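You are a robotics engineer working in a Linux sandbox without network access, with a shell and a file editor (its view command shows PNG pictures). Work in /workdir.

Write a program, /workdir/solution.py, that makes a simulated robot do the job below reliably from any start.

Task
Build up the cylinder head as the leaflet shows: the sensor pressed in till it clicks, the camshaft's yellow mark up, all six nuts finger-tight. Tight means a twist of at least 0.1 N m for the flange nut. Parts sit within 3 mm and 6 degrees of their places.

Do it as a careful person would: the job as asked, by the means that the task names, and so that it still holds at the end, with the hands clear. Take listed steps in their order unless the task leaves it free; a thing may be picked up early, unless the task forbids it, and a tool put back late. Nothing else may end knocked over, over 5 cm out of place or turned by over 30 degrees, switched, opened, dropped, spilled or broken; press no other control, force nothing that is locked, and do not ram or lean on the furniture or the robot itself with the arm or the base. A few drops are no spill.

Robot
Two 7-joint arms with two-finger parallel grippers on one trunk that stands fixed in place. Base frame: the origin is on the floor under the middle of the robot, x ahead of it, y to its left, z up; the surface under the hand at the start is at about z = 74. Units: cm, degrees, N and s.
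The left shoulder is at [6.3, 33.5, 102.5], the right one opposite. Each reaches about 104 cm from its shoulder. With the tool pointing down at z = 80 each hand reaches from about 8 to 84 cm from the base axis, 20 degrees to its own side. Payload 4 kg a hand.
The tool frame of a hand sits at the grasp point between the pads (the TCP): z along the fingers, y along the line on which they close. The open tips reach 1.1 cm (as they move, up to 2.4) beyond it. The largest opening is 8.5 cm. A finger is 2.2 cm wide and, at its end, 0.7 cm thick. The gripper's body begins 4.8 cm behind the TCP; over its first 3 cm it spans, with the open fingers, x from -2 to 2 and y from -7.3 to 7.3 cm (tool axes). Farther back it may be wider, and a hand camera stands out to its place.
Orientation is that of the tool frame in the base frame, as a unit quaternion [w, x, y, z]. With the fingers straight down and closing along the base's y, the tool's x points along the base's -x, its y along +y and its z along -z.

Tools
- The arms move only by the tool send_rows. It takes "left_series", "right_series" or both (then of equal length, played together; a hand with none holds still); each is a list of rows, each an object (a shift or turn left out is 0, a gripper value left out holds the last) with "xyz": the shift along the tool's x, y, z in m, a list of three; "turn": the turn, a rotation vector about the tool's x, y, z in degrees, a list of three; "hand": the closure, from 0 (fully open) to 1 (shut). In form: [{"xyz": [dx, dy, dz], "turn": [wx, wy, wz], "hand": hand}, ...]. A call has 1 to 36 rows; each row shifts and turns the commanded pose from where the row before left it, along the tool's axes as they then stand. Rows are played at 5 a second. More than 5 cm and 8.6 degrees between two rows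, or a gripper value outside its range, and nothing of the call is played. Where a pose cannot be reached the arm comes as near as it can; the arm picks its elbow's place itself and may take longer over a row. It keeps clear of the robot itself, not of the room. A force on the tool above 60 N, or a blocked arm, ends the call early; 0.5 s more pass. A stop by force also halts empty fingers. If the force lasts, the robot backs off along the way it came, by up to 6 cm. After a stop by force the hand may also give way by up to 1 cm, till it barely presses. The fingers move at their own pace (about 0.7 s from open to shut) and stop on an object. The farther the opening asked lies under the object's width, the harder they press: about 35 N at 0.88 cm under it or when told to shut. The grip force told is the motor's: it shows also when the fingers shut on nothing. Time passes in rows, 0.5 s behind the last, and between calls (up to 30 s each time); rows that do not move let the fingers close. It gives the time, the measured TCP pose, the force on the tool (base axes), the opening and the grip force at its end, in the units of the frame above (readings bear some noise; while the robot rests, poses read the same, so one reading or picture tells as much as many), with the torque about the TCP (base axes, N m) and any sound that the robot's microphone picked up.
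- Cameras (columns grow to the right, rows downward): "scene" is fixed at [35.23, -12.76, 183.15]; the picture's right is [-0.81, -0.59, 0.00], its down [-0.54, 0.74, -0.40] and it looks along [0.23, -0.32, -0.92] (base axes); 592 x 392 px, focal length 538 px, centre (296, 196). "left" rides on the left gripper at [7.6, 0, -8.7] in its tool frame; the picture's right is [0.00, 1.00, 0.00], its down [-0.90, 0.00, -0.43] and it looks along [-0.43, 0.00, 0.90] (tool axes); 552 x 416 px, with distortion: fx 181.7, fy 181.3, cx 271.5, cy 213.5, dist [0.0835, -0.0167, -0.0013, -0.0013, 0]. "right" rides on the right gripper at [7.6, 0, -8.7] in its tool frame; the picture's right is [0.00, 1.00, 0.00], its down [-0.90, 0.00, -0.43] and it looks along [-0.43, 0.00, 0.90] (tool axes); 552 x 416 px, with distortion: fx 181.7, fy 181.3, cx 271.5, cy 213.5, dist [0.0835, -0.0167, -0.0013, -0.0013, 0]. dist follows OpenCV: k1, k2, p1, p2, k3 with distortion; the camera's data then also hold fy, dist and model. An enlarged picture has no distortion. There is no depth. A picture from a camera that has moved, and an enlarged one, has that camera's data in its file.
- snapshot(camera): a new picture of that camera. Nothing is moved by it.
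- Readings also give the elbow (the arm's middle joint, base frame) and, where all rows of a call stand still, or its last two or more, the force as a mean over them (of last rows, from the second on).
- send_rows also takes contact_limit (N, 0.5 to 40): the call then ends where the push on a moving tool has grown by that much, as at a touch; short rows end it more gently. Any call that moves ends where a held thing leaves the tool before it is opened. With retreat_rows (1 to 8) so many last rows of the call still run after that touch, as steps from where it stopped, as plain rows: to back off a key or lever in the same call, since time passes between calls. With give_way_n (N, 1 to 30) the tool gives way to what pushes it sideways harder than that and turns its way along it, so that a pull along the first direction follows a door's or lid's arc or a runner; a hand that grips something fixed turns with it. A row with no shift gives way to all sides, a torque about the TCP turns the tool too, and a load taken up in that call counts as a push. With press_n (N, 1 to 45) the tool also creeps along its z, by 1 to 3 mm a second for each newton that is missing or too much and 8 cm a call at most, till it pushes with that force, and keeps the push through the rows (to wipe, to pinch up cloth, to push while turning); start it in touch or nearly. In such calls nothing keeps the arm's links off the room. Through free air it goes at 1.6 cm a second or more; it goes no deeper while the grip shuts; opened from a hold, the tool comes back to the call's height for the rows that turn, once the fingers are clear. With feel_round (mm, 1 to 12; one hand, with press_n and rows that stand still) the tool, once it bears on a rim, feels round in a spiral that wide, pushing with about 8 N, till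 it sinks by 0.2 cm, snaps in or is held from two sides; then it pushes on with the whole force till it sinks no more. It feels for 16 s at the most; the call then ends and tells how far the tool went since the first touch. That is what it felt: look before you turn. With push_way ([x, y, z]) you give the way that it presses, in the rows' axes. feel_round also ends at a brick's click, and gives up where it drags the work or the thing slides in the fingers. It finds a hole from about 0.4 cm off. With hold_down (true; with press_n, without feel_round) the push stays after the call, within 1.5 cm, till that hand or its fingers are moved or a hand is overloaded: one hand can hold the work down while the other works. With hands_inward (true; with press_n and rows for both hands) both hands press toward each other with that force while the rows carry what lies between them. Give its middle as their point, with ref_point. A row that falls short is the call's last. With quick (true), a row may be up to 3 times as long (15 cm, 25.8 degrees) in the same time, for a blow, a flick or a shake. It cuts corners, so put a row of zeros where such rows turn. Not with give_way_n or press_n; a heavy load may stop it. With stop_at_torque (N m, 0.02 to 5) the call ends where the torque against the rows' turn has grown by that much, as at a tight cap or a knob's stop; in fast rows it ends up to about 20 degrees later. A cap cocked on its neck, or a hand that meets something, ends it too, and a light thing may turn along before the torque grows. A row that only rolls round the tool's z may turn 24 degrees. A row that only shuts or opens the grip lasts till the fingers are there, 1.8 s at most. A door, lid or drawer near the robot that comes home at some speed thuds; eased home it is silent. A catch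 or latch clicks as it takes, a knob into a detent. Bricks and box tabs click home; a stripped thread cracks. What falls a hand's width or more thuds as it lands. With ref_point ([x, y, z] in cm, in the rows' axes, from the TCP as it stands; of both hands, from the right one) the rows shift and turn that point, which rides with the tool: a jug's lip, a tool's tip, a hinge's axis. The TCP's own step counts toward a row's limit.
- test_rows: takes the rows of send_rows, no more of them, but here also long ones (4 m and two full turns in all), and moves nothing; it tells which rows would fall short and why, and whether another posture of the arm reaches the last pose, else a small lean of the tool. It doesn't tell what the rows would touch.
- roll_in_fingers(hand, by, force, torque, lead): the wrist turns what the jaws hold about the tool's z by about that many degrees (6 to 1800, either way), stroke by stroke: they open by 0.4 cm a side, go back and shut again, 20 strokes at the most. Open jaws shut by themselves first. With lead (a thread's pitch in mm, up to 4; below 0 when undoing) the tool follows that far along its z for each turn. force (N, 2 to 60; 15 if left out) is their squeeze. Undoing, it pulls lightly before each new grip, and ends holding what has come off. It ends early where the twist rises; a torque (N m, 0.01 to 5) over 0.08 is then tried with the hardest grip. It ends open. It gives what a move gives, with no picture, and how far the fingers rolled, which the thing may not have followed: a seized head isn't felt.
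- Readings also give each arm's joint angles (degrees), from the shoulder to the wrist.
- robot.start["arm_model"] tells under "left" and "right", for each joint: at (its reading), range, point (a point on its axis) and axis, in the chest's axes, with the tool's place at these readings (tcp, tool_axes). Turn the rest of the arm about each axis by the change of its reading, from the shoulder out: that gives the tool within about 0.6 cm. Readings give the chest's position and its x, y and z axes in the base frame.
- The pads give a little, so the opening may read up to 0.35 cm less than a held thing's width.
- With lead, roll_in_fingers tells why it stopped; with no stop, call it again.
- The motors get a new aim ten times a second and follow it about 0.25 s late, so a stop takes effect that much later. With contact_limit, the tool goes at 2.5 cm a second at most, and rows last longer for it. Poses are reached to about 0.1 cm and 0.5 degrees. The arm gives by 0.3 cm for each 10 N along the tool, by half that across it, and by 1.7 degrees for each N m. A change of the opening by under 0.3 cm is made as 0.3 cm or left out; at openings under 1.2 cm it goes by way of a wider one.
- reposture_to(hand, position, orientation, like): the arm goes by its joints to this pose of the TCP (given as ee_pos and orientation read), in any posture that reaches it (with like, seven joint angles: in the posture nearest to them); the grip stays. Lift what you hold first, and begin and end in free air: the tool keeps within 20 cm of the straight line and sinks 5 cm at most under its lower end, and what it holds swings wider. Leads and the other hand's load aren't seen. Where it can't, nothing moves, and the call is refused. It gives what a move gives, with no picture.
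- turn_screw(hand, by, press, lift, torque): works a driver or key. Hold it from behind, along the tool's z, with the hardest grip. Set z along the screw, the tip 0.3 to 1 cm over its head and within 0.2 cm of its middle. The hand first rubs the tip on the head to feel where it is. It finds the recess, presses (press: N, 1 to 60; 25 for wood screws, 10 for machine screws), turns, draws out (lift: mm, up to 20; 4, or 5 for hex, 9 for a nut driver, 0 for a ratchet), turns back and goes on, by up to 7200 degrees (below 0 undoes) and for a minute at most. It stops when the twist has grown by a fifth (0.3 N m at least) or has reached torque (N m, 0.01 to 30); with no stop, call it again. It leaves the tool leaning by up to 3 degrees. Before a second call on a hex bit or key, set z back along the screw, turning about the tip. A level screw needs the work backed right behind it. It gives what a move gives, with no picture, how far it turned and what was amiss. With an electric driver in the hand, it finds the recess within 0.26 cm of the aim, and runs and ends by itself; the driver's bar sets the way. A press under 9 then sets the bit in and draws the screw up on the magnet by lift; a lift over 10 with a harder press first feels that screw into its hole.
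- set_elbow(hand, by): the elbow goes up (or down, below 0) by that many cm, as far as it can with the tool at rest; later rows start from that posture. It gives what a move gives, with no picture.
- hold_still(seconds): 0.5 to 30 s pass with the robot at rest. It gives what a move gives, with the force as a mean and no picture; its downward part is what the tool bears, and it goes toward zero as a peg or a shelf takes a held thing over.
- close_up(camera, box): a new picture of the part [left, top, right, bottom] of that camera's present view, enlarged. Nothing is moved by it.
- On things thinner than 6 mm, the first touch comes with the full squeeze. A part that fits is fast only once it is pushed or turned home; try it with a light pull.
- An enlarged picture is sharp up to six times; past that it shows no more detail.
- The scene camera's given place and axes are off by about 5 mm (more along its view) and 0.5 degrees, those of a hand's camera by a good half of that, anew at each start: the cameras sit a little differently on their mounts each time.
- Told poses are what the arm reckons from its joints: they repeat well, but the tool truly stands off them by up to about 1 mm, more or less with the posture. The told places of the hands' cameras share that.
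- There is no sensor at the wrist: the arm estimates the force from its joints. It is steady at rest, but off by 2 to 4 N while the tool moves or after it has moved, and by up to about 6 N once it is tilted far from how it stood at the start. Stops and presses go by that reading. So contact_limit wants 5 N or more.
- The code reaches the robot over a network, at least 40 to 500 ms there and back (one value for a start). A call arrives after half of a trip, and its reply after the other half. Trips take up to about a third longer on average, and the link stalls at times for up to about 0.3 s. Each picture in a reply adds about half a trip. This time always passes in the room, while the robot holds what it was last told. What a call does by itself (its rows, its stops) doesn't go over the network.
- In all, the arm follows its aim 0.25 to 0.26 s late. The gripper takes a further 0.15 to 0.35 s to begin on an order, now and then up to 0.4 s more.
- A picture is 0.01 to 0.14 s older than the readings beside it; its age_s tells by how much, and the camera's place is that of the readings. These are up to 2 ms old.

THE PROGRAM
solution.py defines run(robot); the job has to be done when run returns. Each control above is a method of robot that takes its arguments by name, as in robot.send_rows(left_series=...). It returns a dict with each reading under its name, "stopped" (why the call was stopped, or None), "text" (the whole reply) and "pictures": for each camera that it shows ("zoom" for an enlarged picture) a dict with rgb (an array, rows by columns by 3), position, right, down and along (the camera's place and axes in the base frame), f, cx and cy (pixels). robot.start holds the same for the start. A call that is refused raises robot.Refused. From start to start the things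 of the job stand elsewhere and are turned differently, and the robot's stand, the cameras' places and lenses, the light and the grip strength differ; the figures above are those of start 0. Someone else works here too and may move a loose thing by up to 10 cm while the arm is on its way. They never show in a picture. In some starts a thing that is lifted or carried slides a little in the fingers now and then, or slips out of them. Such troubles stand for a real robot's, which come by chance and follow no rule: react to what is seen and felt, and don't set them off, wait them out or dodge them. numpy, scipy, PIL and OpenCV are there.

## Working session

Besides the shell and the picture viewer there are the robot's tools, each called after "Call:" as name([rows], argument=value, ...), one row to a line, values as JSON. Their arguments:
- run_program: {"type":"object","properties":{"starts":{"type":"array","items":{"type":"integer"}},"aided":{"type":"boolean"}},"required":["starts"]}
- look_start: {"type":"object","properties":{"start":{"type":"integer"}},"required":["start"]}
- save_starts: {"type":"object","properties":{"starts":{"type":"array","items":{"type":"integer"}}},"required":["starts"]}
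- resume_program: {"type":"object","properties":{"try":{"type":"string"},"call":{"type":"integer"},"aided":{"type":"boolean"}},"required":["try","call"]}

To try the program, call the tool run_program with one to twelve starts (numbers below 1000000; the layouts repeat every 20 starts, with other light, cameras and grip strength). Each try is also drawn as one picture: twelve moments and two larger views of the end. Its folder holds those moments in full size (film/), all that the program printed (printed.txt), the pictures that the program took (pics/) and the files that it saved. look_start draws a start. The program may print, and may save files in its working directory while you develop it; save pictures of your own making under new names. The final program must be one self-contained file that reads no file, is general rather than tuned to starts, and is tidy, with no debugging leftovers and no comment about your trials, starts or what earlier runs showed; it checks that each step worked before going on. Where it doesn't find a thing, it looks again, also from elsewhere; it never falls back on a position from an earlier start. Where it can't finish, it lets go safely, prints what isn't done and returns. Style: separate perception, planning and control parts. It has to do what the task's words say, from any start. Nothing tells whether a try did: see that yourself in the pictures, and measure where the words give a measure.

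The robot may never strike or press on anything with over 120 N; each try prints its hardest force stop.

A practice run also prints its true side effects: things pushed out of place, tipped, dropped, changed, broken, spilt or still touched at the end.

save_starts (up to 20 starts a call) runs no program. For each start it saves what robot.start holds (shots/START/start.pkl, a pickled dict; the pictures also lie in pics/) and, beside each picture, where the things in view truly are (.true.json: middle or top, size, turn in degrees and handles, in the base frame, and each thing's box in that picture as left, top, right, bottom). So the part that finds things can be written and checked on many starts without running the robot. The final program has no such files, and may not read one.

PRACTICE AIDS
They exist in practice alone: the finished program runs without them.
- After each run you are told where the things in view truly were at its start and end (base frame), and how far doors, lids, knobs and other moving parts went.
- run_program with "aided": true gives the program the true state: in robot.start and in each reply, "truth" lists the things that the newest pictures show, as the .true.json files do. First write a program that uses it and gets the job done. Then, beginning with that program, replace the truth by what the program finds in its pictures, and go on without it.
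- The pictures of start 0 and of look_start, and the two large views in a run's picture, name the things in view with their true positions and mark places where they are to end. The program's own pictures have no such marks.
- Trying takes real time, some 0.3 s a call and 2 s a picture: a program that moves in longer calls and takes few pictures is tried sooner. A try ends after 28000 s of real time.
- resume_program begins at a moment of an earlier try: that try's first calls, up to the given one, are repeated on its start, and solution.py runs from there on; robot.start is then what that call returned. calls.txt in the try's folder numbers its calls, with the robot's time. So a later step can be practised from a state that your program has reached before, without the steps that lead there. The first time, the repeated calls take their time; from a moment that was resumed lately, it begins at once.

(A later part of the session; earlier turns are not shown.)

```bash
cd /workdir && cat src/33_holds.py
```

```text
# ======================================================================================
# Planning: holds, and the transfers that bring a part to its seat
# ======================================================================================

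HOVER = 4.0                 # from how high the tool comes straight down
MOST_LEAN, MOST_TILT = 62, 40
GOOD_GAP, LEAST_GAP = 0.2, -0.08    # between the fingers and what lies under them
REGRASP_COST, MOST_COST = 2.0, 12.0
DEPTHS = np.array([0.34, 0.48, 0.65, 0.9, 1.2, 1.6, 2.0, 2.5])
LEANS = np.union1d(np.arange(0, 360, 15), np.add.outer(range(0, 360, 90), (7.5, 82.5)))
FLIPS = (UPRIGHT, turn(Z, 180))
HAND = join(PALM, WRIST)
HAND_SKINS = {0.8: HAND.skin(2.0), 0.1: HAND.skin(0.9)}     # for a wide and for a narrow margin round it
GRIPPER_SKIN = join(HAND, fingers(0), fingers(4), fingers(FULL_OPENING)).skin(2.0)
cost_of = itemgetter(0)


@dataclass(eq=False)
class Seat:
    """A place for a part. It may be let go as much as `drop` above it."""
    kind: Kind
    pose: np.ndarray
    drop: float = 0.0
    entry: float = 0.0      # how far above the seat the part first meets what guides it
    thing: Thing = None     # the part that sits in it
    fast: bool = False      # whether that part has been pressed or screwed home


@dataclass
class Holds:
    """The ways to hold a kind of part: the tool's poses in its frame, the widths and the costs."""
    tools: np.ndarray
    widths: np.ndarray
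    costs: np.ndarray


@dataclass
class Transfer:
    side: str
    thing: Thing
    seat: Seat
    pick: np.ndarray        # the tool's pose where it takes the part
    goal: np.ndarray        # the part's pose where it is let go
    width: float
    cost: float


@dataclass
class Shove:
    side: str
    thing: Thing
    start: np.ndarray       # the tool's pose beside the part
    push: np.ndarray


@lru_cache
def finger_rooms(opening, wider):
    """Ever more room for the fingers on their way from an opening to a wider one.

    Each step is (points that cover a part of them, the margin beside these, the cost of no more room).
    """
    bodies = [fingers(each) for each in np.minimum(np.linspace(opening, opening + wider, 2 + int(wider)), FULL_OPENING)]
    is_tip = np.arange(12) % 6 < 2
    tips, links = join(*(body.only(is_tip) for body in bodies)), join(bodies[0].only(~is_tip), bodies[-1].only(~is_tip))
    corners, tips, links = np.unique(tips.points, axis=0), tips.skin(0.6), links.skin(1.1)
    return ((corners, 0.1, np.inf), (tips, 0.1, np.inf), (links, 0.3, 4.0), (links, 0.6, 2.5), (tips, 0.3, 0.8),
            (tips, 0.7, 0.25), (np.vstack([corners, links[::2]]), 1.2, 0.0))


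def pinch_holds(kind, pinch, lean):
    """The holds on one pair of faces at one lean, as (tool pose in the part's frame, width, cost)."""
    frame = pinch.frame @ turn(Y, lean)
    grid = np.meshgrid(*(np.linspace(-half, half, 1 + int(half / 0.04)) for half in pinch.half))
    face = np.c_[grid[0].ravel(), np.zeros(grid[0].size), grid[1].ravel()]
    solid = [kind.body.contains(carry(pinch.frame, face + side * Y), 0.02) for side in both(pinch.width / 2 - 0.1)]
    face = carry(turn(Y, -lean), face[solid[0] & solid[1]])[:, ::2]
    skin, middle = carry(inverse(frame), kind.skin), carry(inverse(frame), kind.middle)[::2]
    proud = skin[np.abs(skin[:, 1]) > pinch.width / 2 + 0.05]
    downs = np.array([-(rest @ turn(Z, spin) @ frame)[2, :3] for rest, _ in kind.rests for spin in (0, 180)[:kind.turns]])
    downs = downs[(downs[:, 2] > 0.45) & (np.abs(downs[:, 1]) < 0.01)]
    sparse, tip = skin[::1 + len(skin) // 80], fingertip(pinch.width)
    for slide in np.arange(-2.0, 2.1, 0.5):
        beside = np.abs(face[:, 0] - slide) < PAD_HALF_WIDTH - 0.05
        if beside.sum() < 3:
            continue
        deepest = proud[np.abs(proud[:, 0] - slide) < PAD_HALF_WIDTH + 0.1, 2].min(initial=np.inf) - 0.1
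        grazing = ((skin @ downs.T).max(0) - 0.09 - slide * downs[:, 0] - PAD_HALF_WIDTH * np.abs(downs[:, 0])) / downs[:, 2]
        for depth in np.union1d(face[beside, 1].min() + DEPTHS, grazing.round(2)):
            touch = face[beside & (face[:, 1] < depth - 0.05) & (face[:, 1] > depth - PAD_LENGTH)]
            if depth > deepest or len(touch) < 3:
                continue
            inset = np.minimum(PAD_HALF_WIDTH - np.abs(touch[:, 0] - slide), depth - touch[:, 1]).max()
            spread, lever = np.sqrt(12 * touch.var(0).sum()), np.linalg.norm(touch.mean(0) - middle)
            tool = shift(slide, 0, depth - tip)
            if inset < 0.3 or spread < 0.25 or HAND.contains(carry(inverse(tool), sparse), 0.6).any():
                continue
            yield (frame @ tool, round(pinch.width, 1),
                   0.5 / spread + 0.3 / inset + 0.04 * kind.radius * lever + 0.1 * abs(slide) + 0.1 * pinch.width)


def shaft_holds(width=1.9):
    """The holds on the camshaft. The pads only just fit between two cams, which then keep it from swivelling."""
    for x, depth, lean, spin in product(both(5.25), (0.8, 1.2), (-2.5, 0, 2.5), np.arange(0, 360, 3.75)):
        tool = shift(x) @ turn(X, spin) @ turn(Y, lean) @ shift(z=depth - fingertip(width))
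        yield tool, width, 0.3 * abs(x - CAMSHAFT.middle[0]) + 0.8 / depth + 0.6 * abs(lean)


@lru_cache
def holds_on(kind):
    """All holds on a kind of part, in pairs: the second of each has the camera on the other side."""
    found = shaft_holds() if kind is CAMSHAFT else (
        hold for pinch in kind.pinches for lean in LEANS[LEANS < pinch.sweep] for hold in pinch_holds(kind, pinch, lean))
    pairs = [(tool @ flip, width, cost) for tool, width, cost in found for flip in FLIPS]
    return Holds(*map(np.array, zip(*pairs)))


def way_in(tools):
    """The direction from which the fingers slide over a part: from above, as far as the pads allow."""
    across = tools[..., :3, 1]
    return unit(Z - across * across[..., 2:])


def cramping(relief, tools, rooms, drop):
    """For each tool pose the cost of the fingers' tight room, and how far it must be raised."""
    costs, rises = np.full(len(tools), np.inf), np.zeros(len(tools))
    tilted, backed = np.abs(tools[:, 2, 1]) > 0.05, raised(tools, 2 * way_in(tools))
    alive, gaps = np.arange(len(tools)), np.full(len(tools), GOOD_GAP)
    for skin, margin, cost in rooms:
        tops, aside = relief.widened(margin), tilted[alive]
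        gaps = np.minimum(gaps, tops.clearance(tools[alive], skin))
        gaps[aside] = np.minimum(gaps[aside], tops.clearance(backed[alive[aside]], skin))
        alive, gaps = alive[gaps + drop > LEAST_GAP], gaps[gaps + drop > LEAST_GAP]
        rise = np.minimum(GOOD_GAP - gaps, drop)
        total = cost + rise + 2 * (GOOD_GAP - gaps - rise) + 30 * np.maximum(0.05 - gaps - rise, 0)
        better = total < costs[alive]
        costs[alive[better]], rises[alive[better]] = total[better], rise[better]
    return costs, rises


class Planner:
    """Chooses how to take a part and where to put it, for the scene as it is now."""

    def __init__(self, scene, reaches, failures):
        self.scene, self.reaches, self.failures = scene, reaches, failures
        self.relief = scene.relief()
        self.accesses = {}

    def rate(self, tools, widths, place, mass=0.0, margin=0.8):
        """For each arm the costs of tool poses at a place, and the poses, raised as far as they must be."""
        lean = np.degrees(np.arccos(np.clip(-tools[..., 2, 2], -1, 1)))
        tilt = np.degrees(np.arcsin(np.minimum(np.abs(tools[..., 2, 1]), 1)))
        costs = 0.6 * (lean / 45) ** 2 + 0.3 * (tilt / 15) ** 2
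        fine = (lean < MOST_LEAN) & (tilt < MOST_TILT)
        strains = np.full((len(self.reaches), *fine.shape), np.inf)
        for strain, reach in zip(strains, self.reaches.values()):
            strain[fine] = np.max([reach.laden(mass).strain(raised(tools[fine], rise * Z)) for rise in (0, 1.5)], 0)
        fine = np.isfinite(strains).any(0)
        drop = getattr(place, "drop", 0.0)
        fine[fine] = self.relief.widened(margin).clearance(tools[fine], HAND_SKINS[margin]) > 0.5 - drop
        near, rises = self.scene.relief_around(place.kind, place.pose), np.zeros(fine.shape)
        for width in np.unique(widths):
            some = fine & (widths == width)
            alike = np.c_[tools[some][:, :3, 2:].reshape(-1, 6), np.abs(tools[some][:, :3, 1])].round(3)
            _, first, index = np.unique(alike, axis=0, return_index=True, return_inverse=True)
            cramp, rise = cramping(near, tools[some][first], finger_rooms(width, place.kind.play), drop)
            costs[some], rises[some] = costs[some] + cramp[index.ravel()], rise[index.ravel()]
        for failed in self.failures:
            costs += 1.5 * ((np.linalg.norm(tools[..., :3, 3] - failed[:3, 3], axis=-1) < 0.8)
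                            & (np.einsum("...ij,ij->...", tools[..., :3, :3], failed[:3, :3]) > 2.85))
        return dict(zip(self.reaches, np.where(fine, costs, np.inf) + strains)), raised(tools, rises[..., None] * Z)

    def ways_at(self, place, holds):
        """For each arm and each hold on a part in a place: the least cost, with the tool's pose."""
        turns = 24 if place.kind is NUT and getattr(place, "entry", 0) else place.kind.turns
        likes = np.array([place.pose @ turn(Z, angle) for angle in np.arange(0, 360, 360 / turns)])
        costs, tools = self.rate(likes[:, None] @ holds.tools, holds.widths, place, place.kind.mass)
        best = {side: (cost.argmin(0), np.arange(len(holds.costs))) for side, cost in costs.items()}
        return {side: (costs[side][index], tools[index]) for side, index in best.items()}

    def access(self, place):
        """What each hold (columns) costs each arm (rows) at a place."""
        if place not in self.accesses:
            ways = self.ways_at(place, holds_on(place.kind))
            self.accesses[place] = np.float32([costs for costs, _ in ways.values()])
        return self.accesses[place]

    def taking_cost(self, thing):
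        return (holds_on(thing.kind).costs + self.access(thing)).min()

    def transfer_costs(self, thing, seat, usual):
        """What it costs each arm to bring the thing into the seat with each hold; `usual` is the arm at hand."""
        return (holds_on(thing.kind).costs + self.access(thing) + self.access(seat)
                + [[0.4 * (side != usual)] for side in self.reaches] + 8 * max(GOOD_SUPPORT - thing.support, 0))

    def transfer(self, thing, seat, usual, cost):
        """The cheapest way to bring the thing into the seat with one hold."""
        holds = holds_on(thing.kind)
        arm, hold = divmod(self.transfer_costs(thing, seat, usual).argmin(), len(holds.costs))
        side = list(self.reaches)[arm]
        pick, put = (self.ways_at(place, holds)[side][1][hold] for place in (thing, seat))
        return Transfer(side, thing, seat, pick, put @ inverse(pick) @ thing.pose, holds.widths[hold], cost)

    def free_spots(self, kind, count=6):
        """Flat and roomy places, near the head and the robot, where a part may be set down."""
        heights = self.relief.heights
        points = self.relief.points(np.indices(heights.shape)[::-1].reshape(2, -1).T).reshape(*heights.shape, 3)
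        points[..., 2] = heights
        flat = cv2.morphologyEx(heights, cv2.MORPH_GRADIENT, disc(1)) < 0.05
        flat &= (heights < self.scene.level + 1) & (self.scene.inland(points) > 1)
        room = cv2.distanceTransform(np.uint8(flat), cv2.DIST_L2, 5) * self.relief.cell - kind.radius
        far = np.min([np.linalg.norm((points - reach.shoulder)[..., :2], axis=-1) for reach in self.reaches.values()], 0)
        merit = (np.minimum(room, 4) - 0.2 * np.maximum(far - 62, 0)
                 - 0.05 * np.linalg.norm(points - self.scene.head.middle, axis=-1))
        merit[room < 0.6] = -np.inf
        for _ in range(count):
            best = np.unravel_index(merit.argmax(), merit.shape)
            if np.isfinite(merit[best]):
                yield points[best]
                merit[np.linalg.norm(points - points[best], axis=-1) < 10] = -np.inf

    def stops(self, kind, rests):
        """Places where a part may be set down, to be taken anew."""
        if kind is CAMSHAFT:
            saddles = [Seat(kind, self.scene.head.pose @ shift(z=CAM_AXIS) @ turn(X, roll), entry=4.5)
                       for roll in (-30, -22.5, -15, -7.5, 7.5, 15, 22.5, 30)]
            return saddles + [Seat(kind, rest.pose @ shift(z=REST_AXIS) @ turn(Z, yaw) @ turn(X, roll), entry=2.0)
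                              for rest in self.scene.fixtures if rest.kind is REST
                              for yaw in (0, 180) for roll in range(0, 360, 15)]
        drop = {NUT: 1.5, CAP: 0.6, FOLLOWER: 0.6}.get(kind, 0.0)
        return [Seat(kind, kind.laid(rest, yaw, spot), drop) for spot in self.free_spots(kind)
                for rest, like in rests for yaw in range(0, 360 // like, 30)]

    def onward_costs(self, seats, stops):
        """For each stop, the cost of all the transfers that lead from there to a seat."""
        putting, taking = (np.array([self.access(place) for place in places])
                           for places in ((*seats, *stops), [Thing(stop.kind, stop.pose) for stop in stops]))
        onward = np.float32([0] * len(seats) + [np.inf] * len(stops))
        for _ in range(8):
            rest_of_way = np.float32(holds_on(seats[0].kind).costs) + (putting + onward[:, None, None]).min(0)
            onward[len(seats):] = REGRASP_COST + (taking + rest_of_way).min((1, 2))
        return onward[len(seats):]

    def next_transfer(self, things, seats, usual):
        """The transfer that best begins to bring one of the things into one of the seats, or None."""
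        def cheapest(places, onward_costs):
            return min(((self.transfer_costs(thing, place, usual).min() + onward, thing, place) for thing in things
                        for place, onward in zip(places, onward_costs)), key=cost_of, default=(np.inf,))

        kind, best = seats[0].kind, cheapest(seats, np.zeros(len(seats)))
        for rests, good_enough in ((kind.rests[:1], 5.5), (kind.rests, 9.0)):
            if best[0] > good_enough and any(np.isfinite(self.taking_cost(thing)) for thing in things):
                stops = self.stops(kind, rests)
                best = min(best, cheapest(stops, self.onward_costs(seats, stops)), key=cost_of)
        return self.transfer(*best[1:], usual, best[0]) if np.isfinite(best[0]) else None

    def shove(self, thing):
        """How to push a part that cannot be taken to where it can; None if there is no way."""
        kind, offsets, axes = thing.kind, thing.skin - thing.middle, pose_of(self.scene.head.pose[:3, :3])
        near, options = self.scene.relief_around(kind, thing.pose), [(np.inf, None)]
        tools = np.array([axes @ turn(Z, bearing) @ turn(Y, 180 - lean) @ turn(Z, roll) @ shift(z=-fingertip(0))
                          for lean in (0, 6, 12, 20, 30, 45) for bearing in np.arange(0, 360, 22.5 if lean else 360)
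                          for roll in np.arange(0, 360, 22.5)])
        tips = finger_rooms(0.0, 0.0)[1][0] @ tools[:, :3, :3].transpose(0, 2, 1) + tools[:, None, :3, 3]
        lifts = offsets[:, 2].min() + 0.3 - tips[..., 2].min(1)
        low = tips[..., 2] + lifts[:, None] < offsets[:, 2].max() + 0.2
        for way, length in product(carry(axes, lifted(polygon(16, 1.0), 0, 2)), (2.5, 5.0, 9.0, 13.0)):
            steps, across = np.outer(np.linspace(0, 1, 2 + int(length)), length * way), np.cross(Z, way)
            landing = Thing(kind, moved(thing.pose, steps[-1]))
            gaps = near.widened(-0.2).clearance(raised(np.array([thing.pose] * len(steps)), steps), kind.skin)
            if gaps[1:].min() < -0.15 or self.scene.inland(landing.middle) < 3:
                continue
            landing.pose = moved(landing.pose, -gaps[-1] * Z)
            for margin, aside in product(HAND_SKINS, (0, -0.9, 0.9)):
                cost = self.taking_cost(landing) + 0.2 * length + 2 * abs(aside) + 1 / margin
                if cost < min(options, key=cost_of)[0]:
                    behind = (np.where(low, tips @ way, -np.inf).max(1) + 0.4
                              - (offsets @ way)[np.abs(offsets @ across - aside) < 1.8].min())
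                    starts = raised(tools, thing.middle + aside * across + np.outer(lifts, Z) - np.outer(behind, way))
                    along = np.array([raised(starts, step) for step in (*steps[::2], steps[-1] + 0.4 * way)])
                    options += [(cost + costs.max(0).min(), Shove(side, thing, starts[costs.max(0).argmin()], (length + 0.4) * way))
                                for side, costs in self.rate(along, 0.0, thing, margin=margin)[0].items()]
        return min(options, key=cost_of)[1]

    def haul(self, shaft, width=2.4):
        """How to swing the camshaft, held by one end, over the bench to where it can be lifted; or None."""
        near, options = self.scene.relief_around(CAMSHAFT, shaft.pose), [(np.inf, None)]
        for (held, other_end), angle in product(((-10.5, 11.0), (10.5, -13.6)), np.outer((5, 8, 12, 18, 26), (1, -1)).flat):
            pivot = shift(*carry(shaft.pose, other_end * X))
            motions = np.array([pivot @ turn(Z, part * angle) @ inverse(pivot) for part in np.linspace(0, 1, 5)])
            landing = Thing(CAMSHAFT, motions[-1] @ shaft.pose)
            if (near.clearance(motions[1:] @ shaft.pose, CAMSHAFT.skin).min() < -0.45
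                    or self.scene.inland(carry(landing.pose, 1.3 * held * X)) < 1):
                continue
            tools = np.array([shaft.pose @ shift(held) @ turn(X, spin) @ turn(Y, lean) @ shift(z=0.7 - fingertip(width)) @ flip
                              for spin in np.arange(0, 360, 7.5) for lean in (-10, 0, 10) for flip in FLIPS])
            for side, costs in self.rate(motions[:, None] @ tools, width, shaft)[0].items():
                cost = costs.max(0).min() + self.taking_cost(landing) + 0.05 * abs(angle)
                options.append((cost, Transfer(side, shaft, None, tools[costs.max(0).argmin()], landing.pose, width, cost)))
        return min(options, key=cost_of)[1]

    def resting_place(self, side, load, width, seats):
        """The best seat, or else the best stop, for a part that is held as it is: (seat, goal), or None."""
        held, best = Holds(inverse(load.pose)[None], np.array([round(width, 1)]), np.zeros(1)), (np.inf, None)
        for handicap, rests in ((0, None), (3, load.kind.rests[:1]), (6, load.kind.rests)):
            if best[0] > handicap:
                for place in self.stops(load.kind, rests) if rests else seats:
                    (cost,), (tool,) = self.ways_at(place, held)[side]
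                    best = min(best, (cost + handicap, (place, tool @ load.pose)), key=cost_of)
        return best[1]

    def upright_tool(self, thing, depth, width, yaws):
        """The arm and the tool's pose that best bring the fingertips, straight from above, so far up the thing."""
        point, options = carry(thing.pose, depth * Z), []
        for side, reach in self.reaches.items():
            tools = np.array([reach.leaned_in(pointing_down(point + (fingertip(width) + HOVER) * Z, yaw)) for yaw in yaws])
            tools[:, :3, 3] = point - fingertip(width) * tools[:, :3, 2]
            costs = self.rate(tools, width, thing)[0][side] + angle_between(tools[:, :3, 2], -Z)
            options.append((costs.min(), side, tools[costs.argmin()]))
        cost, side, tool = min(options, key=cost_of)
        return (side, tool) if np.isfinite(cost) else None

    def widest_opening(self, transfer):
        """How far the fingers may stand open as they come down on the part."""
        kind = transfer.thing.kind
        near = self.scene.relief_around(kind, transfer.thing.pose)
        for play in (kind.play + 1.3, kind.play + 0.6):
            if cramping(near, transfer.pick[None], finger_rooms(transfer.width, play), 0)[0][0] < 1.5:
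                return min(transfer.width + play, FULL_OPENING)
        return transfer.width + kind.play
```

```bash
cd /workdir && cat src/25_scene.py src/27_checks.py
```

```text
# ======================================================================================
# Perception: the things on the bench
# ======================================================================================

BENCH_HEIGHT = 74.0
LEAST_SUPPORT, FAIR_SUPPORT, GOOD_SUPPORT = 0.38, 0.49, 0.58
TIPPINGS = np.array([turn(Y, pitch) @ turn(X, roll) for pitch in range(-20, 21, 2) for roll in range(-20, 21, 2)])


def camera_pose(picture):
    axes = np.array([picture["right"], picture["down"], picture["along"]]).T
    return pose_of(Rotation.from_matrix(axes).as_matrix(), picture["position"])


def swivelled(kind, pose, yaws):
    """The pose, turned by each yaw about the upright through the thing's middle."""
    middle = shift(*carry(pose, kind.middle))
    return [middle @ turn(Z, yaw) @ inverse(middle) @ pose for yaw in yaws]


def distinct(matches, count, apart=(3, 40)):
    """The best matches whose poses differ by more than that distance or angle."""
    kept = []
    for match in sorted(matches, key=lambda match: -match[0]):
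        if len(kept) < count and all(np.any(np.array(gap_between(match[1], other[1])) > apart) for other in kept):
            kept.append(match)
    return kept


def bench_points(view, level):
    """The points of the bench's top that the view shows bare."""
    return view.at_height(view.bare[view.rays(view.bare)[:, 2] < -0.2], level)


def inside(outline, point):
    """How far the point lies inside a convex outline on the bench."""
    return cv2.pointPolygonTest(outline, (float(point[0]), float(point[1])), True)


def find_large(view, kind, spots, yaws, fits_in):
    """Finds a large thing that stands near one of the spots, turned by one of yaws(spot)."""
    gains = gains_over(view, np.where(view.blocked, UNKNOWN, BENCH))
    matches = [match_colours(view, gains, kind.body, [moved(turn(Z, yaw), spot) for yaw in yaws(spot)], 9)[0]
               for spot in spots]
    things = [Thing(kind, np.eye(4), 0.0)]
    for _, pose in distinct([match for match in matches if fits_in(match[1])], 6, (4, 15)):
        for _ in range(2):
            _, pose = match_colours(view, gains, kind.body, swivelled(kind, pose, range(-8, 9, 2)), 3, 80)[0]
        fit = fit_edges(view, kind.body, pose, pose, (0.7, 0.7, 0.4, 0.1, 0.1, 2))
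        things.append(Thing(kind, fit.pose, fit.support))
    return max(things, key=lambda thing: thing.support)


def find_head(view):
    """The head, which stands on the bench and faces the robot; None where it is not seen."""
    points = bench_points(view, BENCH_HEIGHT)
    points = points[np.hypot(*points[:, :2].T) < 125]
    if len(points) < 100:
        return None
    bench = cv2.convexHull(np.float32(points[:, :2]))
    spots = [np.array([x, y, BENCH_HEIGHT]) for x in range(0, 106, 13) for y in range(-91, 92, 13)
             if inside(bench, (x, y)) > 0 and np.hypot(x, y) < 105]
    head = find_large(view, HEAD, spots, lambda spot: heading(spot) - 90 + np.arange(-72, 73, 12),
                      lambda pose: inside(bench, pose[:3, 3]) > 5)
    return head if head.support > 0.5 else None


def find_leaflet(view, head):
    """The leaflet, which stands behind the head and faces it; None where it is not seen."""
    spots = carry(head.pose, [(x, y, 0) for x in range(-26, 27, 13) for y in (22, 35)])
    leaflet = find_large(view, LEAFLET, spots, lambda spot: heading(head.pose[:3, 0]) + np.arange(-30, 31, 10),
                         lambda pose: True)
    return leaflet if leaflet.support > 0.5 else None


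def is_tipped(pose):
    return np.abs(pose[2, :3]).max() < np.cos(np.radians(1.5))


def stands_out(view, gains, thing):
    """Whether the thing's silhouette differs from the background; of a standing adjuster, its top."""
    body = thing.body
    if thing.kind is ADJUSTER and thing.pose[2, 2] > 0.9:
        body = body.only([-2, -1])
    region = view.mask(body)
    judged = region & gains.any(0)
    return judged.sum() > 0.35 * region.sum() and np.mean(gains[UNKNOWN, judged] > 1) > 0.6


def rule_out(thing, other):
    """Whether the two cannot both be there."""
    if thing.kind is other.kind and thing.kind not in SMALL_KINDS:
        return True
    apart = np.linalg.norm(thing.middle - other.middle)
    return apart < 1.0 or (apart < thing.kind.radius + other.kind.radius and (
        thing.body.contains(other.skin, -0.25).any() or other.body.contains(thing.skin, -0.25).any()))


def marked_roll(view, pose):
    """The camshaft's pose, rolled so that its mark falls where the view shows yellow and its cams on edges."""
    red, green, blue = cv2.split(np.float32(view.rgb) + 6)
    yellow = np.float32((green > 2.1 * blue) & (green > 0.65 * red))
    yellow = cv2.GaussianBlur(yellow, (0, 0), 0.3 * view.scale(pose[:3, 3]))
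    mark = CAMSHAFT.body.only(CAMSHAFT.body.materials == BRASS)
    rolled = [pose @ turn(X, roll) for roll in sorted(range(-180, 180, 4), key=abs)]
    matches = distinct([(yellow[view.mask(mark.at(pose))].sum(), pose) for pose in rolled], 2, (3, 50))
    fits = [fit_edges(view, CAMSHAFT.body, pose, pose, (0.1, 0.1, 0.1, 5, 0.3, 0.3), coarse=False)
            for score, pose in matches if score >= 0.5 * matches[0][0]]
    return max(fits, key=lambda fit: fit.support).pose


class Scene:
    """What is known of the bench: the fixtures, the loose parts and those that are fitted."""

    def __init__(self, head):
        self.head, self.fixtures = head, [head]
        self.loose, self.fitted, self.clutter = [], [], []
        self.flat = Relief(head.pose @ shift(-80, -40), 0.1, np.full((900, 1650), self.level, np.float32))
        self.bare = Relief(self.flat.frame, 1.0, np.zeros((90, 165), np.uint8))
        self.bench = np.float32(carry(head.pose, lifted(rectangle(both(20), both(10)), 0, 2))[:, :2])
        self.lay_ground()

    @property
    def level(self):
        return self.head.pose[2, 3]

    def lay_ground(self):
        """Maps the tops of all that stays in place. Beyond the bench's sides and back it puts walls."""
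        ground = self.flat.raised_by(*(thing.body for thing in self.fixtures))
        self.footing = ground.widened(-0.2)
        corners = np.int32(ground.cells(lifted(self.bench, self.level, 2)))
        free = cv2.fillConvexPoly(np.zeros(ground.heights.shape, np.uint8), corners, 1)
        free[:int(ground.cells(carry(self.head.pose, -7 * Y))[1]), corners[:, 0].min():corners[:, 0].max()] = 1
        self.ground = ground.raised_by(*self.clutter)
        np.maximum(self.ground.heights, self.level + 14, out=self.ground.heights, where=free == 0)

    def things(self, but=None):
        return [thing for thing in (*self.fixtures, *self.fitted, *self.loose) if thing is not but]

    def screen(self, but=None):
        return join(*(thing.body for thing in self.things(but)))

    def one(self, kind):
        return next((thing for thing in self.things() if thing.kind is kind), None)

    def lacks(self, seats):
        """The kinds of which fewer loose parts are known than there are empty seats for them."""
        needed = Counter(seat.kind for seat in seats if not seat.thing)
        return set(needed - Counter(thing.kind for thing in self.loose if thing.support > FAIR_SUPPORT))

    def candidates(self, kind):
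        """The loose parts of that kind; but only those in the head, if there are any, as they are in the way."""
        loose = [thing for thing in self.loose if thing.kind is kind]
        return [thing for thing in loose if thing.middle[2] > self.level + DECK and kind is not CAMSHAFT] or loose

    def inland(self, points):
        """How far each point lies inside the bench's known outline."""
        sides = unit(np.roll(self.bench, -1, 0) - self.bench)[:, ::-1] * [-1, 1]
        return (points[..., :2] @ sides.T - np.sum(sides * self.bench, 1)).min(-1)

    def note_bench(self, view, doubt=0):
        """Adds what the view shows bare to what is known of the bench's top, but for a rim of doubt."""
        seen, cells = 0 * self.bare.heights, np.int32(np.round(self.bare.cells(bench_points(view, self.level))))
        cells = cells[np.all((cells >= 0) & (cells < seen.shape[::-1]), 1)]
        seen[cells[:, 1], cells[:, 0]] = 1
        self.bare.heights |= cv2.erode(cv2.morphologyEx(seen, cv2.MORPH_CLOSE, disc(2)), disc(doubt))
        for whole in blobs(cv2.morphologyEx(self.bare.heights, cv2.MORPH_CLOSE, disc(2)), 100)[:1]:
            self.bench = cv2.convexHull(np.float32(np.vstack([self.bare.points(whole)[:, :2], self.bench])))[:, 0]

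    def gains(self, view, known):
        """The colour gains over the flat tops of the bench and of these things."""
        rows, columns = np.mgrid[2:view.size[1]:4, 2:view.size[0]:4]
        inland = cv2.resize(self.inland(view.at_height(np.dstack([columns, rows]), self.level)), tuple(view.size))
        on_bench = np.uint8(inland > 3)
        if len(view.bare):
            cv2.fillConvexPoly(on_bench, cv2.convexHull(np.int32(view.bare)), 1)
        background = np.uint8(np.where(on_bench & (inland > -1), BENCH, UNKNOWN))
        bodies = join(*(thing.body for thing in known))
        view.paint(background, bodies)
        view.paint(background, bodies.only(~np.isin(bodies.materials, (WOOD, PLATE))), value=UNKNOWN)
        plain = np.uint8(np.isin(background, (BENCH, WOOD, PLATE)) & ~view.blocked)
        background[cv2.erode(plain, disc(1 + 0.08 * view.scale_at_height(self.level))) == 0] = UNKNOWN
        return gains_over(view, background)

    def resting_poses(self, view, kind, pose):
        """The poses near that one, seen at the same place, in which the thing may rest."""
        def along_ray(pose, rise):
            middle = carry(pose, kind.middle)
            return moved(pose, view.at_height(view.project(middle), middle[2] + rise) - middle)

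        def dropped(pose, tippings):
            for _ in range(3):
                middle = shift(*carry(pose, kind.middle))
                tipped = middle @ tippings @ inverse(middle) @ pose
                gaps = self.footing.clearance(tipped, kind.skin)
                best = np.argmax(gaps - 0.3 * np.sqrt(1 - np.minimum(tippings[:, 2, 2], 1)))
                if abs(gaps[best]) < 0.1:
                    under = self.ground.widened(0.3).clearance([middle], [0 * Z])[0]
                    overhangs = under > 0.4 + np.ptp(carry(pose, kind.skin)[:, 2]) / 2
                    return [] if overhangs and len(tippings) == 1 else [along_ray(tipped[best], -gaps[best])]
                pose = along_ray(pose, -gaps[best])
            return []

        lowest = carry(pose, kind.skin)[:, 2].min()
        on_bench = along_ray(pose, self.level - lowest)
        if kind in WOODEN_KINDS:
            return [on_bench]
        poses = [resting for start in (on_bench, along_ray(on_bench, PLATE_TOP), pose)
                 for tippings in (np.eye(4)[None], TIPPINGS)[kind is CAMSHAFT:] for resting in dropped(start, tippings)]
        return [pose for _, pose in distinct([(-index, pose) for index, pose in enumerate(poses)], 3, (0.3, 3))]

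    def settle(self, view, kind, pose, leeway, screen, coarse=True):
        """Fits the thing to the view's edges; a tipped thing is free to tip further."""
        frame = moved(turn(Z, heading(pose[:3, 0])), carry(pose, kind.middle))
        tipping = (0.15, 3, 3) if is_tipped(pose) else (0.01, 0.02, 0.02)
        swivel = 15 if kind is NUT and coarse else leeway * 30 / kind.radius
        if kind is CAMSHAFT:
            rough = fit_edges(view, kind.body, pose, frame, (2 * leeway, leeway, 0.15, 0.01, 1, 1), screen, coarse)
            pose, tipping, coarse = marked_roll(view, rough.pose), (0.15, 5, 1), False
            frame = moved(frame, carry(pose, kind.middle) - frame[:3, 3])
        fit = fit_edges(view, kind.body, pose, frame, (leeway, leeway, *tipping, swivel), screen, coarse)
        return Thing(kind, fit.pose, fit.support, fit.samples, unit(frame[:3, 3] - view.eye))

    def recognise(self, view, gains, kinds, patch):
        """The thing of one of these kinds that best explains a patch of the picture, or None."""
        screen = join(*(thing.body for thing in self.fixtures))
        ray = unit(view.rays(patch[len(patch) // 2]))
        enter, leave = screen.crossings([view.eye], [ray])
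        level = max([self.level, *(view.eye[2] + ray[2] * enter[leave > enter])]) if kinds[0].radius < 4 else self.level
        spot = view.at_height(patch.mean(0), level + 0.8) - 0.8 * Z
        size = np.linalg.norm(patch - patch.mean(0), axis=1).max() / view.scale(spot)
        matches = []
        for kind in [kind for kind in kinds if kind.radius < 4 * size]:
            reach = abs(size - kind.radius) + 0.15 * kind.radius + 0.5
            for rest, like in kind.rests:
                poses = [kind.laid(rest, yaw, spot) for yaw in range(0, 360 // like, 15 if kind.radius < 5 else 6)]
                found = match_colours(view, gains, kind.body, poses, reach, 22 + 2 * kind.radius)
                matches += [(*match, kind) for match in distinct(found, 2)]
        matches.sort(key=lambda match: -match[0])
        rivals = []
        for score, pose, kind in matches[:6]:
            if score < max(0.6 * matches[0][0], 0.25 * kind.radius ** 2):
                continue
            _, pose = match_colours(view, gains, kind.body, swivelled(kind, pose, range(-6, 7, 3)), 0.5, 70)[0]
            for resting in self.resting_poses(view, kind, pose):
                thing = self.settle(view, kind, resting, 0.12 + 0.015 * kind.radius, screen)
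                if thing.support > LEAST_SUPPORT and stands_out(view, gains, thing):
                    rivals.append((thing, 0.7 * score / matches[0][0] - 0.03 * is_tipped(resting) - 0.2 * (resting[2, 2] < -0.5)))
        most = max([20, *(thing.evidence for thing, _ in rivals)])
        return max(rivals, key=lambda rival: rival[1] + 0.5 * rival[0].evidence / most, default=[None])[0]

    def shows(self, view, thing):
        """Whether the view shows enough of the thing to judge by."""
        points = thing.skin[np.linspace(0, len(thing.kind.skin) - 1, 60, dtype=int)]
        points = points[view.holds(view.project(points))]
        column, row = np.int32(view.project(points)).T
        points = points[~view.blocked[row, column]]
        if len(points) < {CAMSHAFT: 58, **dict.fromkeys(WOODEN_KINDS, 40)}.get(thing.kind, 52):
            return False
        enter, leave = self.head.body.crossings(points, unit(view.eye - points), 0.1)
        return np.sum(~np.any(leave > np.maximum(enter, 0), 1)) > 35

    def observe(self, view, kinds, afresh=None):
        """Brings the beliefs about things of these kinds in line with the view."""
        beliefs, doubted = self.fixtures if kinds is WOODEN_KINDS else self.loose, []
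        for thing in [thing for thing in beliefs if thing.kind in kinds and self.shows(view, thing)]:
            again = self.settle(view, thing.kind, thing.pose, 0.1, self.screen(but=thing), False)
            if again.support < max(GOOD_SUPPORT, thing.support - 0.1) or thing is afresh:
                beliefs.remove(thing)
                doubted.append(thing)
            thing.support, thing.samples = again.support, again.samples
            if again.support > GOOD_SUPPORT:
                thing.pose, thing.sight = again.pose, again.sight
        gains = self.gains(view, self.things() if kinds is SMALL_KINDS else self.fixtures)
        scale = view.scale_at_height(self.level)
        odd = np.uint8(gains[WOOD if kinds is WOODEN_KINDS else UNKNOWN] > 1.2)
        odd = cv2.morphologyEx(odd, cv2.MORPH_CLOSE, disc(1))
        regions = [view.mask(thing.body) & gains.any(0) for thing in doubted]
        doubted = [thing for thing, region in zip(doubted, regions)
                   if thing.support > GOOD_SUPPORT or odd[region].sum() >= 0.15 * region.sum()]
        while True:
            wanted = [kind for kind in kinds if kind in SMALL_KINDS or not self.one(kind)]
            solid = cv2.morphologyEx(odd, cv2.MORPH_OPEN, disc(0.3 * scale))
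            patches = wanted and blobs(solid, 0.5 * (scale * min(kind.radius for kind in wanted) ** 0.7) ** 2)
            if not patches:
                break
            thing = self.recognise(view, gains, wanted, patches[0])
            covered = thing and view.mask(thing.body, 0.2 * scale)
            if thing and np.any(solid[covered]) and self.shows(view, thing):
                rivals = [thing, *(other for other in beliefs + doubted if rule_out(thing, other))]
                beliefs[:], doubted = ([other for other in some if other not in rivals] for some in (beliefs, doubted))
                beliefs.append(max(rivals, key=lambda rival: rival.evidence))
                gains[:, covered], odd[covered] = 0, 0
            else:
                odd[patches[0][:, 1], patches[0][:, 0]] = 0
        beliefs += doubted

    def unexplained(self, view, thickness):
        """The patches of the view, at least so thick, that nothing known explains, as points on the bench."""
        odd = np.uint8(self.gains(view, self.things())[UNKNOWN] > 1.2)
        odd = cv2.morphologyEx(odd, cv2.MORPH_OPEN, disc(thickness / 2 * view.scale_at_height(self.level)))
        return [view.at_height(patch, self.level) for patch in blobs(odd, 12)]

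    def note_clutter(self, view):
        """Takes every bulky thing that is not known for a tall obstacle."""
        for patch in self.unexplained(view, 4.5):
            corners = cv2.boxPoints(cv2.minAreaRect(np.float32(patch[:, :2])))
            self.clutter.append(prism("dark", corners, self.level, self.level + 24))

    def relief(self):
        """The tops of everything, in coarse cells."""
        return self.ground.raised_by(*(thing.body for thing in (*self.fitted, *self.loose))).coarser(4)

    def relief_around(self, kind, pose):
        """In fine cells, the tops that fingers have to mind at a part in that pose."""
        middle = carry(pose, kind.middle)
        others = [thing.body for thing in (*self.fitted, *self.loose) if thing.kind is not kind
                  or (kind is not CAMSHAFT and np.linalg.norm(thing.middle - middle) > 0.8)]
        return self.ground.around(middle, 13 + kind.radius).raised_by(*others).hollowed(kind.body.at(pose))


# ======================================================================================
# Perception: the head from close by, and the parts in the hand and in their seats
# ======================================================================================

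def head_near(view, scene, point, leeway, screen=None):
    """The head's pose as the view shows it near that point."""
    frame = pose_of(scene.head.pose[:3, :3], point)
    screens = [thing.body for thing in (*scene.fitted, *scene.loose)] + ([screen] if screen else [])
    return fit_edges(view, HEAD.body, scene.head.pose, frame, (leeway, leeway, 0.03, 0.02, 0.02, 2 * leeway),
                     join(*screens) if screens else None, leeway > 0.1)


def view_error(view, scene, point, screen=None):
    """How far off its place the view shows the head near that point."""
    fit = head_near(view, scene, point, 0.1, screen)
    if fit.support < 0.7:
        fit = max(fit, head_near(view, scene, point, 0.2, screen), key=lambda fit: fit.support)
    return (carry(fit.pose @ inverse(scene.head.pose), point) - point) * (fit.support > FAIR_SUPPORT)


def lying_pose(view, scene, thing):
    """Fits a loose part anew, from close by. It gives None where it is no longer there.

    A part that seems to have moved may only rest a step higher or lower than the last view suggested.
    """
    screen, spread, found = scene.screen(but=thing), (0.12, 0.12, 0.005, 0.05, 0.05, 4 / thing.kind.radius), []
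    for rise in (0, 0.85, -0.85):
        guess = Thing(thing.kind, moved(thing.pose, np.multiply(thing.sight, rise / thing.sight[2])))
        fit = fit_edges(view, thing.kind.body, guess.pose, shift(*guess.middle), spread, screen)
        if fit.samples < 30 and not rise:
            return thing.pose
        off = np.linalg.norm(carry(fit.pose, thing.kind.middle) - guess.middle)
        if fit.support > LEAST_SUPPORT and scene.footing.clearance([fit.pose], thing.kind.skin)[0] > -0.4 - (not rise):
            found.append((fit.support - off - 0.15 * bool(rise), fit.pose))
            if off < 0.3 and fit.support > FAIR_SUPPORT:
                break
    return max(found, key=lambda option: option[0], default=(0, None))[1]


def held_pose(view, tool, load):
    """Fits the part between the pads, and tells whether it has slid along them or swivelled on them."""
    contact = tool @ shift(z=1.6) @ turn(Y, angle_about(Y, Z, -tool[2, :3]))
    swivel, roll = 8 / max(1.0, load.kind.radius / 3), 5 if load.kind is CAMSHAFT else 0.7
    steady, free = (fit_edges(view, load.kind.body, tool @ load.pose, contact, spread) for spread in (
        (0.06, 0.04, 0.02, 0.7, 0.15 * load.kind.radius, 0.7), (0.25, 0.04, 0.4, roll, swivel, roll)))
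    fit = free if free.support > steady.support + 0.1 else steady
    held = Thing(load.kind, inverse(tool) @ fit.pose, fit.support)
    return held, fit is free or np.linalg.norm(held.middle - load.middle) > 0.16 + 0.06 * load.kind.radius


def seated_pose(view, scene, thing):
    """Fits a part that has been put into its seat: first as if it sat well, then more freely."""
    kind, screen = thing.kind, scene.screen(but=thing)
    body = kind.body.outlined_above(0.05) if kind is CAP else kind.body     # no seam shows between it and its tower
    pose = marked_roll(view, thing.pose) if kind is CAMSHAFT else thing.pose
    swing = 2 / kind.radius
    tight = np.array([0.04, 0.04, 0.15, 2 if kind is CAMSHAFT else swing, swing, 8 if kind is NUT else swing])
    well, loosely = (fit_edges(view, body, pose, pose @ shift(*kind.middle), spread, screen)
                     for spread in (tight, np.maximum(tight, [0.4, 0.4, 0.6, *[8 * swing] * 3])))
    fit = loosely if loosely.support > well.support + 0.12 else well
    return Thing(kind, fit.pose, fit.support)


def fallen_in(view, scene, kind):
    """The part of that kind that best explains those edges in the head which nothing known explains."""
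    spots = carry(scene.head.pose, np.mgrid[-12:12.1:0.25, -5.5:5.6:0.25, 7:8].reshape(3, -1).T)
    centre, known = view.at_height(view.size / 2, spots[0, 2]), scene.screen()
    scale, tops = view.scale(centre), scene.ground.raised_by(*(thing.body for thing in scene.fitted)).widened(-0.15)
    view, matches, things = view.without(known, scale), [], []
    for (rest, like), pitch in product(kind.rests, (0, -25, 25)):
        across = (Y, X)[np.ptp(carry(rest, kind.skin), axis=0)[:2].argmax()]
        for yaw in range(0, 360 // like, 12):
            pose = kind.laid(turn(across, pitch) @ rest, yaw, centre)
            body = kind.body.at(pose)
            outline = body.outline[visible_outline(view, body, ())]
            points, _, normals = outline_in(view, outline[::1 + len(outline) // 70])
            poses = raised(np.tile(pose, (len(spots), 1, 1)), spots - centre)
            poses[:, 2, 3] -= tops.clearance(poses, kind.skin[::2])
            pixels = view.project(points + poses[:, None, :3, 3] - pose[:3, 3])
            near = 1 / (1 + (view.edge_distance(pixels[..., 0], pixels[..., 1], normals) / scale / 0.1) ** 2)
            merits = (np.mean(near * view.holds(pixels), 1) - 0.2) * len(outline) ** 0.5
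            matches.append((merits.max(), poses[merits.argmax()]))
    for _, pose in distinct(matches, 10, (0.6, 20)):
        for size in (1.0, 0.5):
            frame = shift(*carry(pose, kind.middle))
            fit = fit_edges(view, kind.body, pose, frame, size * np.array([0.15, 0.15, 0.3, 10, 10, 6]), known)
            pose, sight = fit.pose, unit(frame[:3, 3] - view.eye)
        gap = np.clip(tops.clearance([pose], kind.skin)[0], -0.25, 0.25)
        things.append(Thing(kind, moved(pose, -gap * sight / sight[2]), fit.support, fit.samples, sight))
    return max(things, key=lambda thing: thing.evidence)
```

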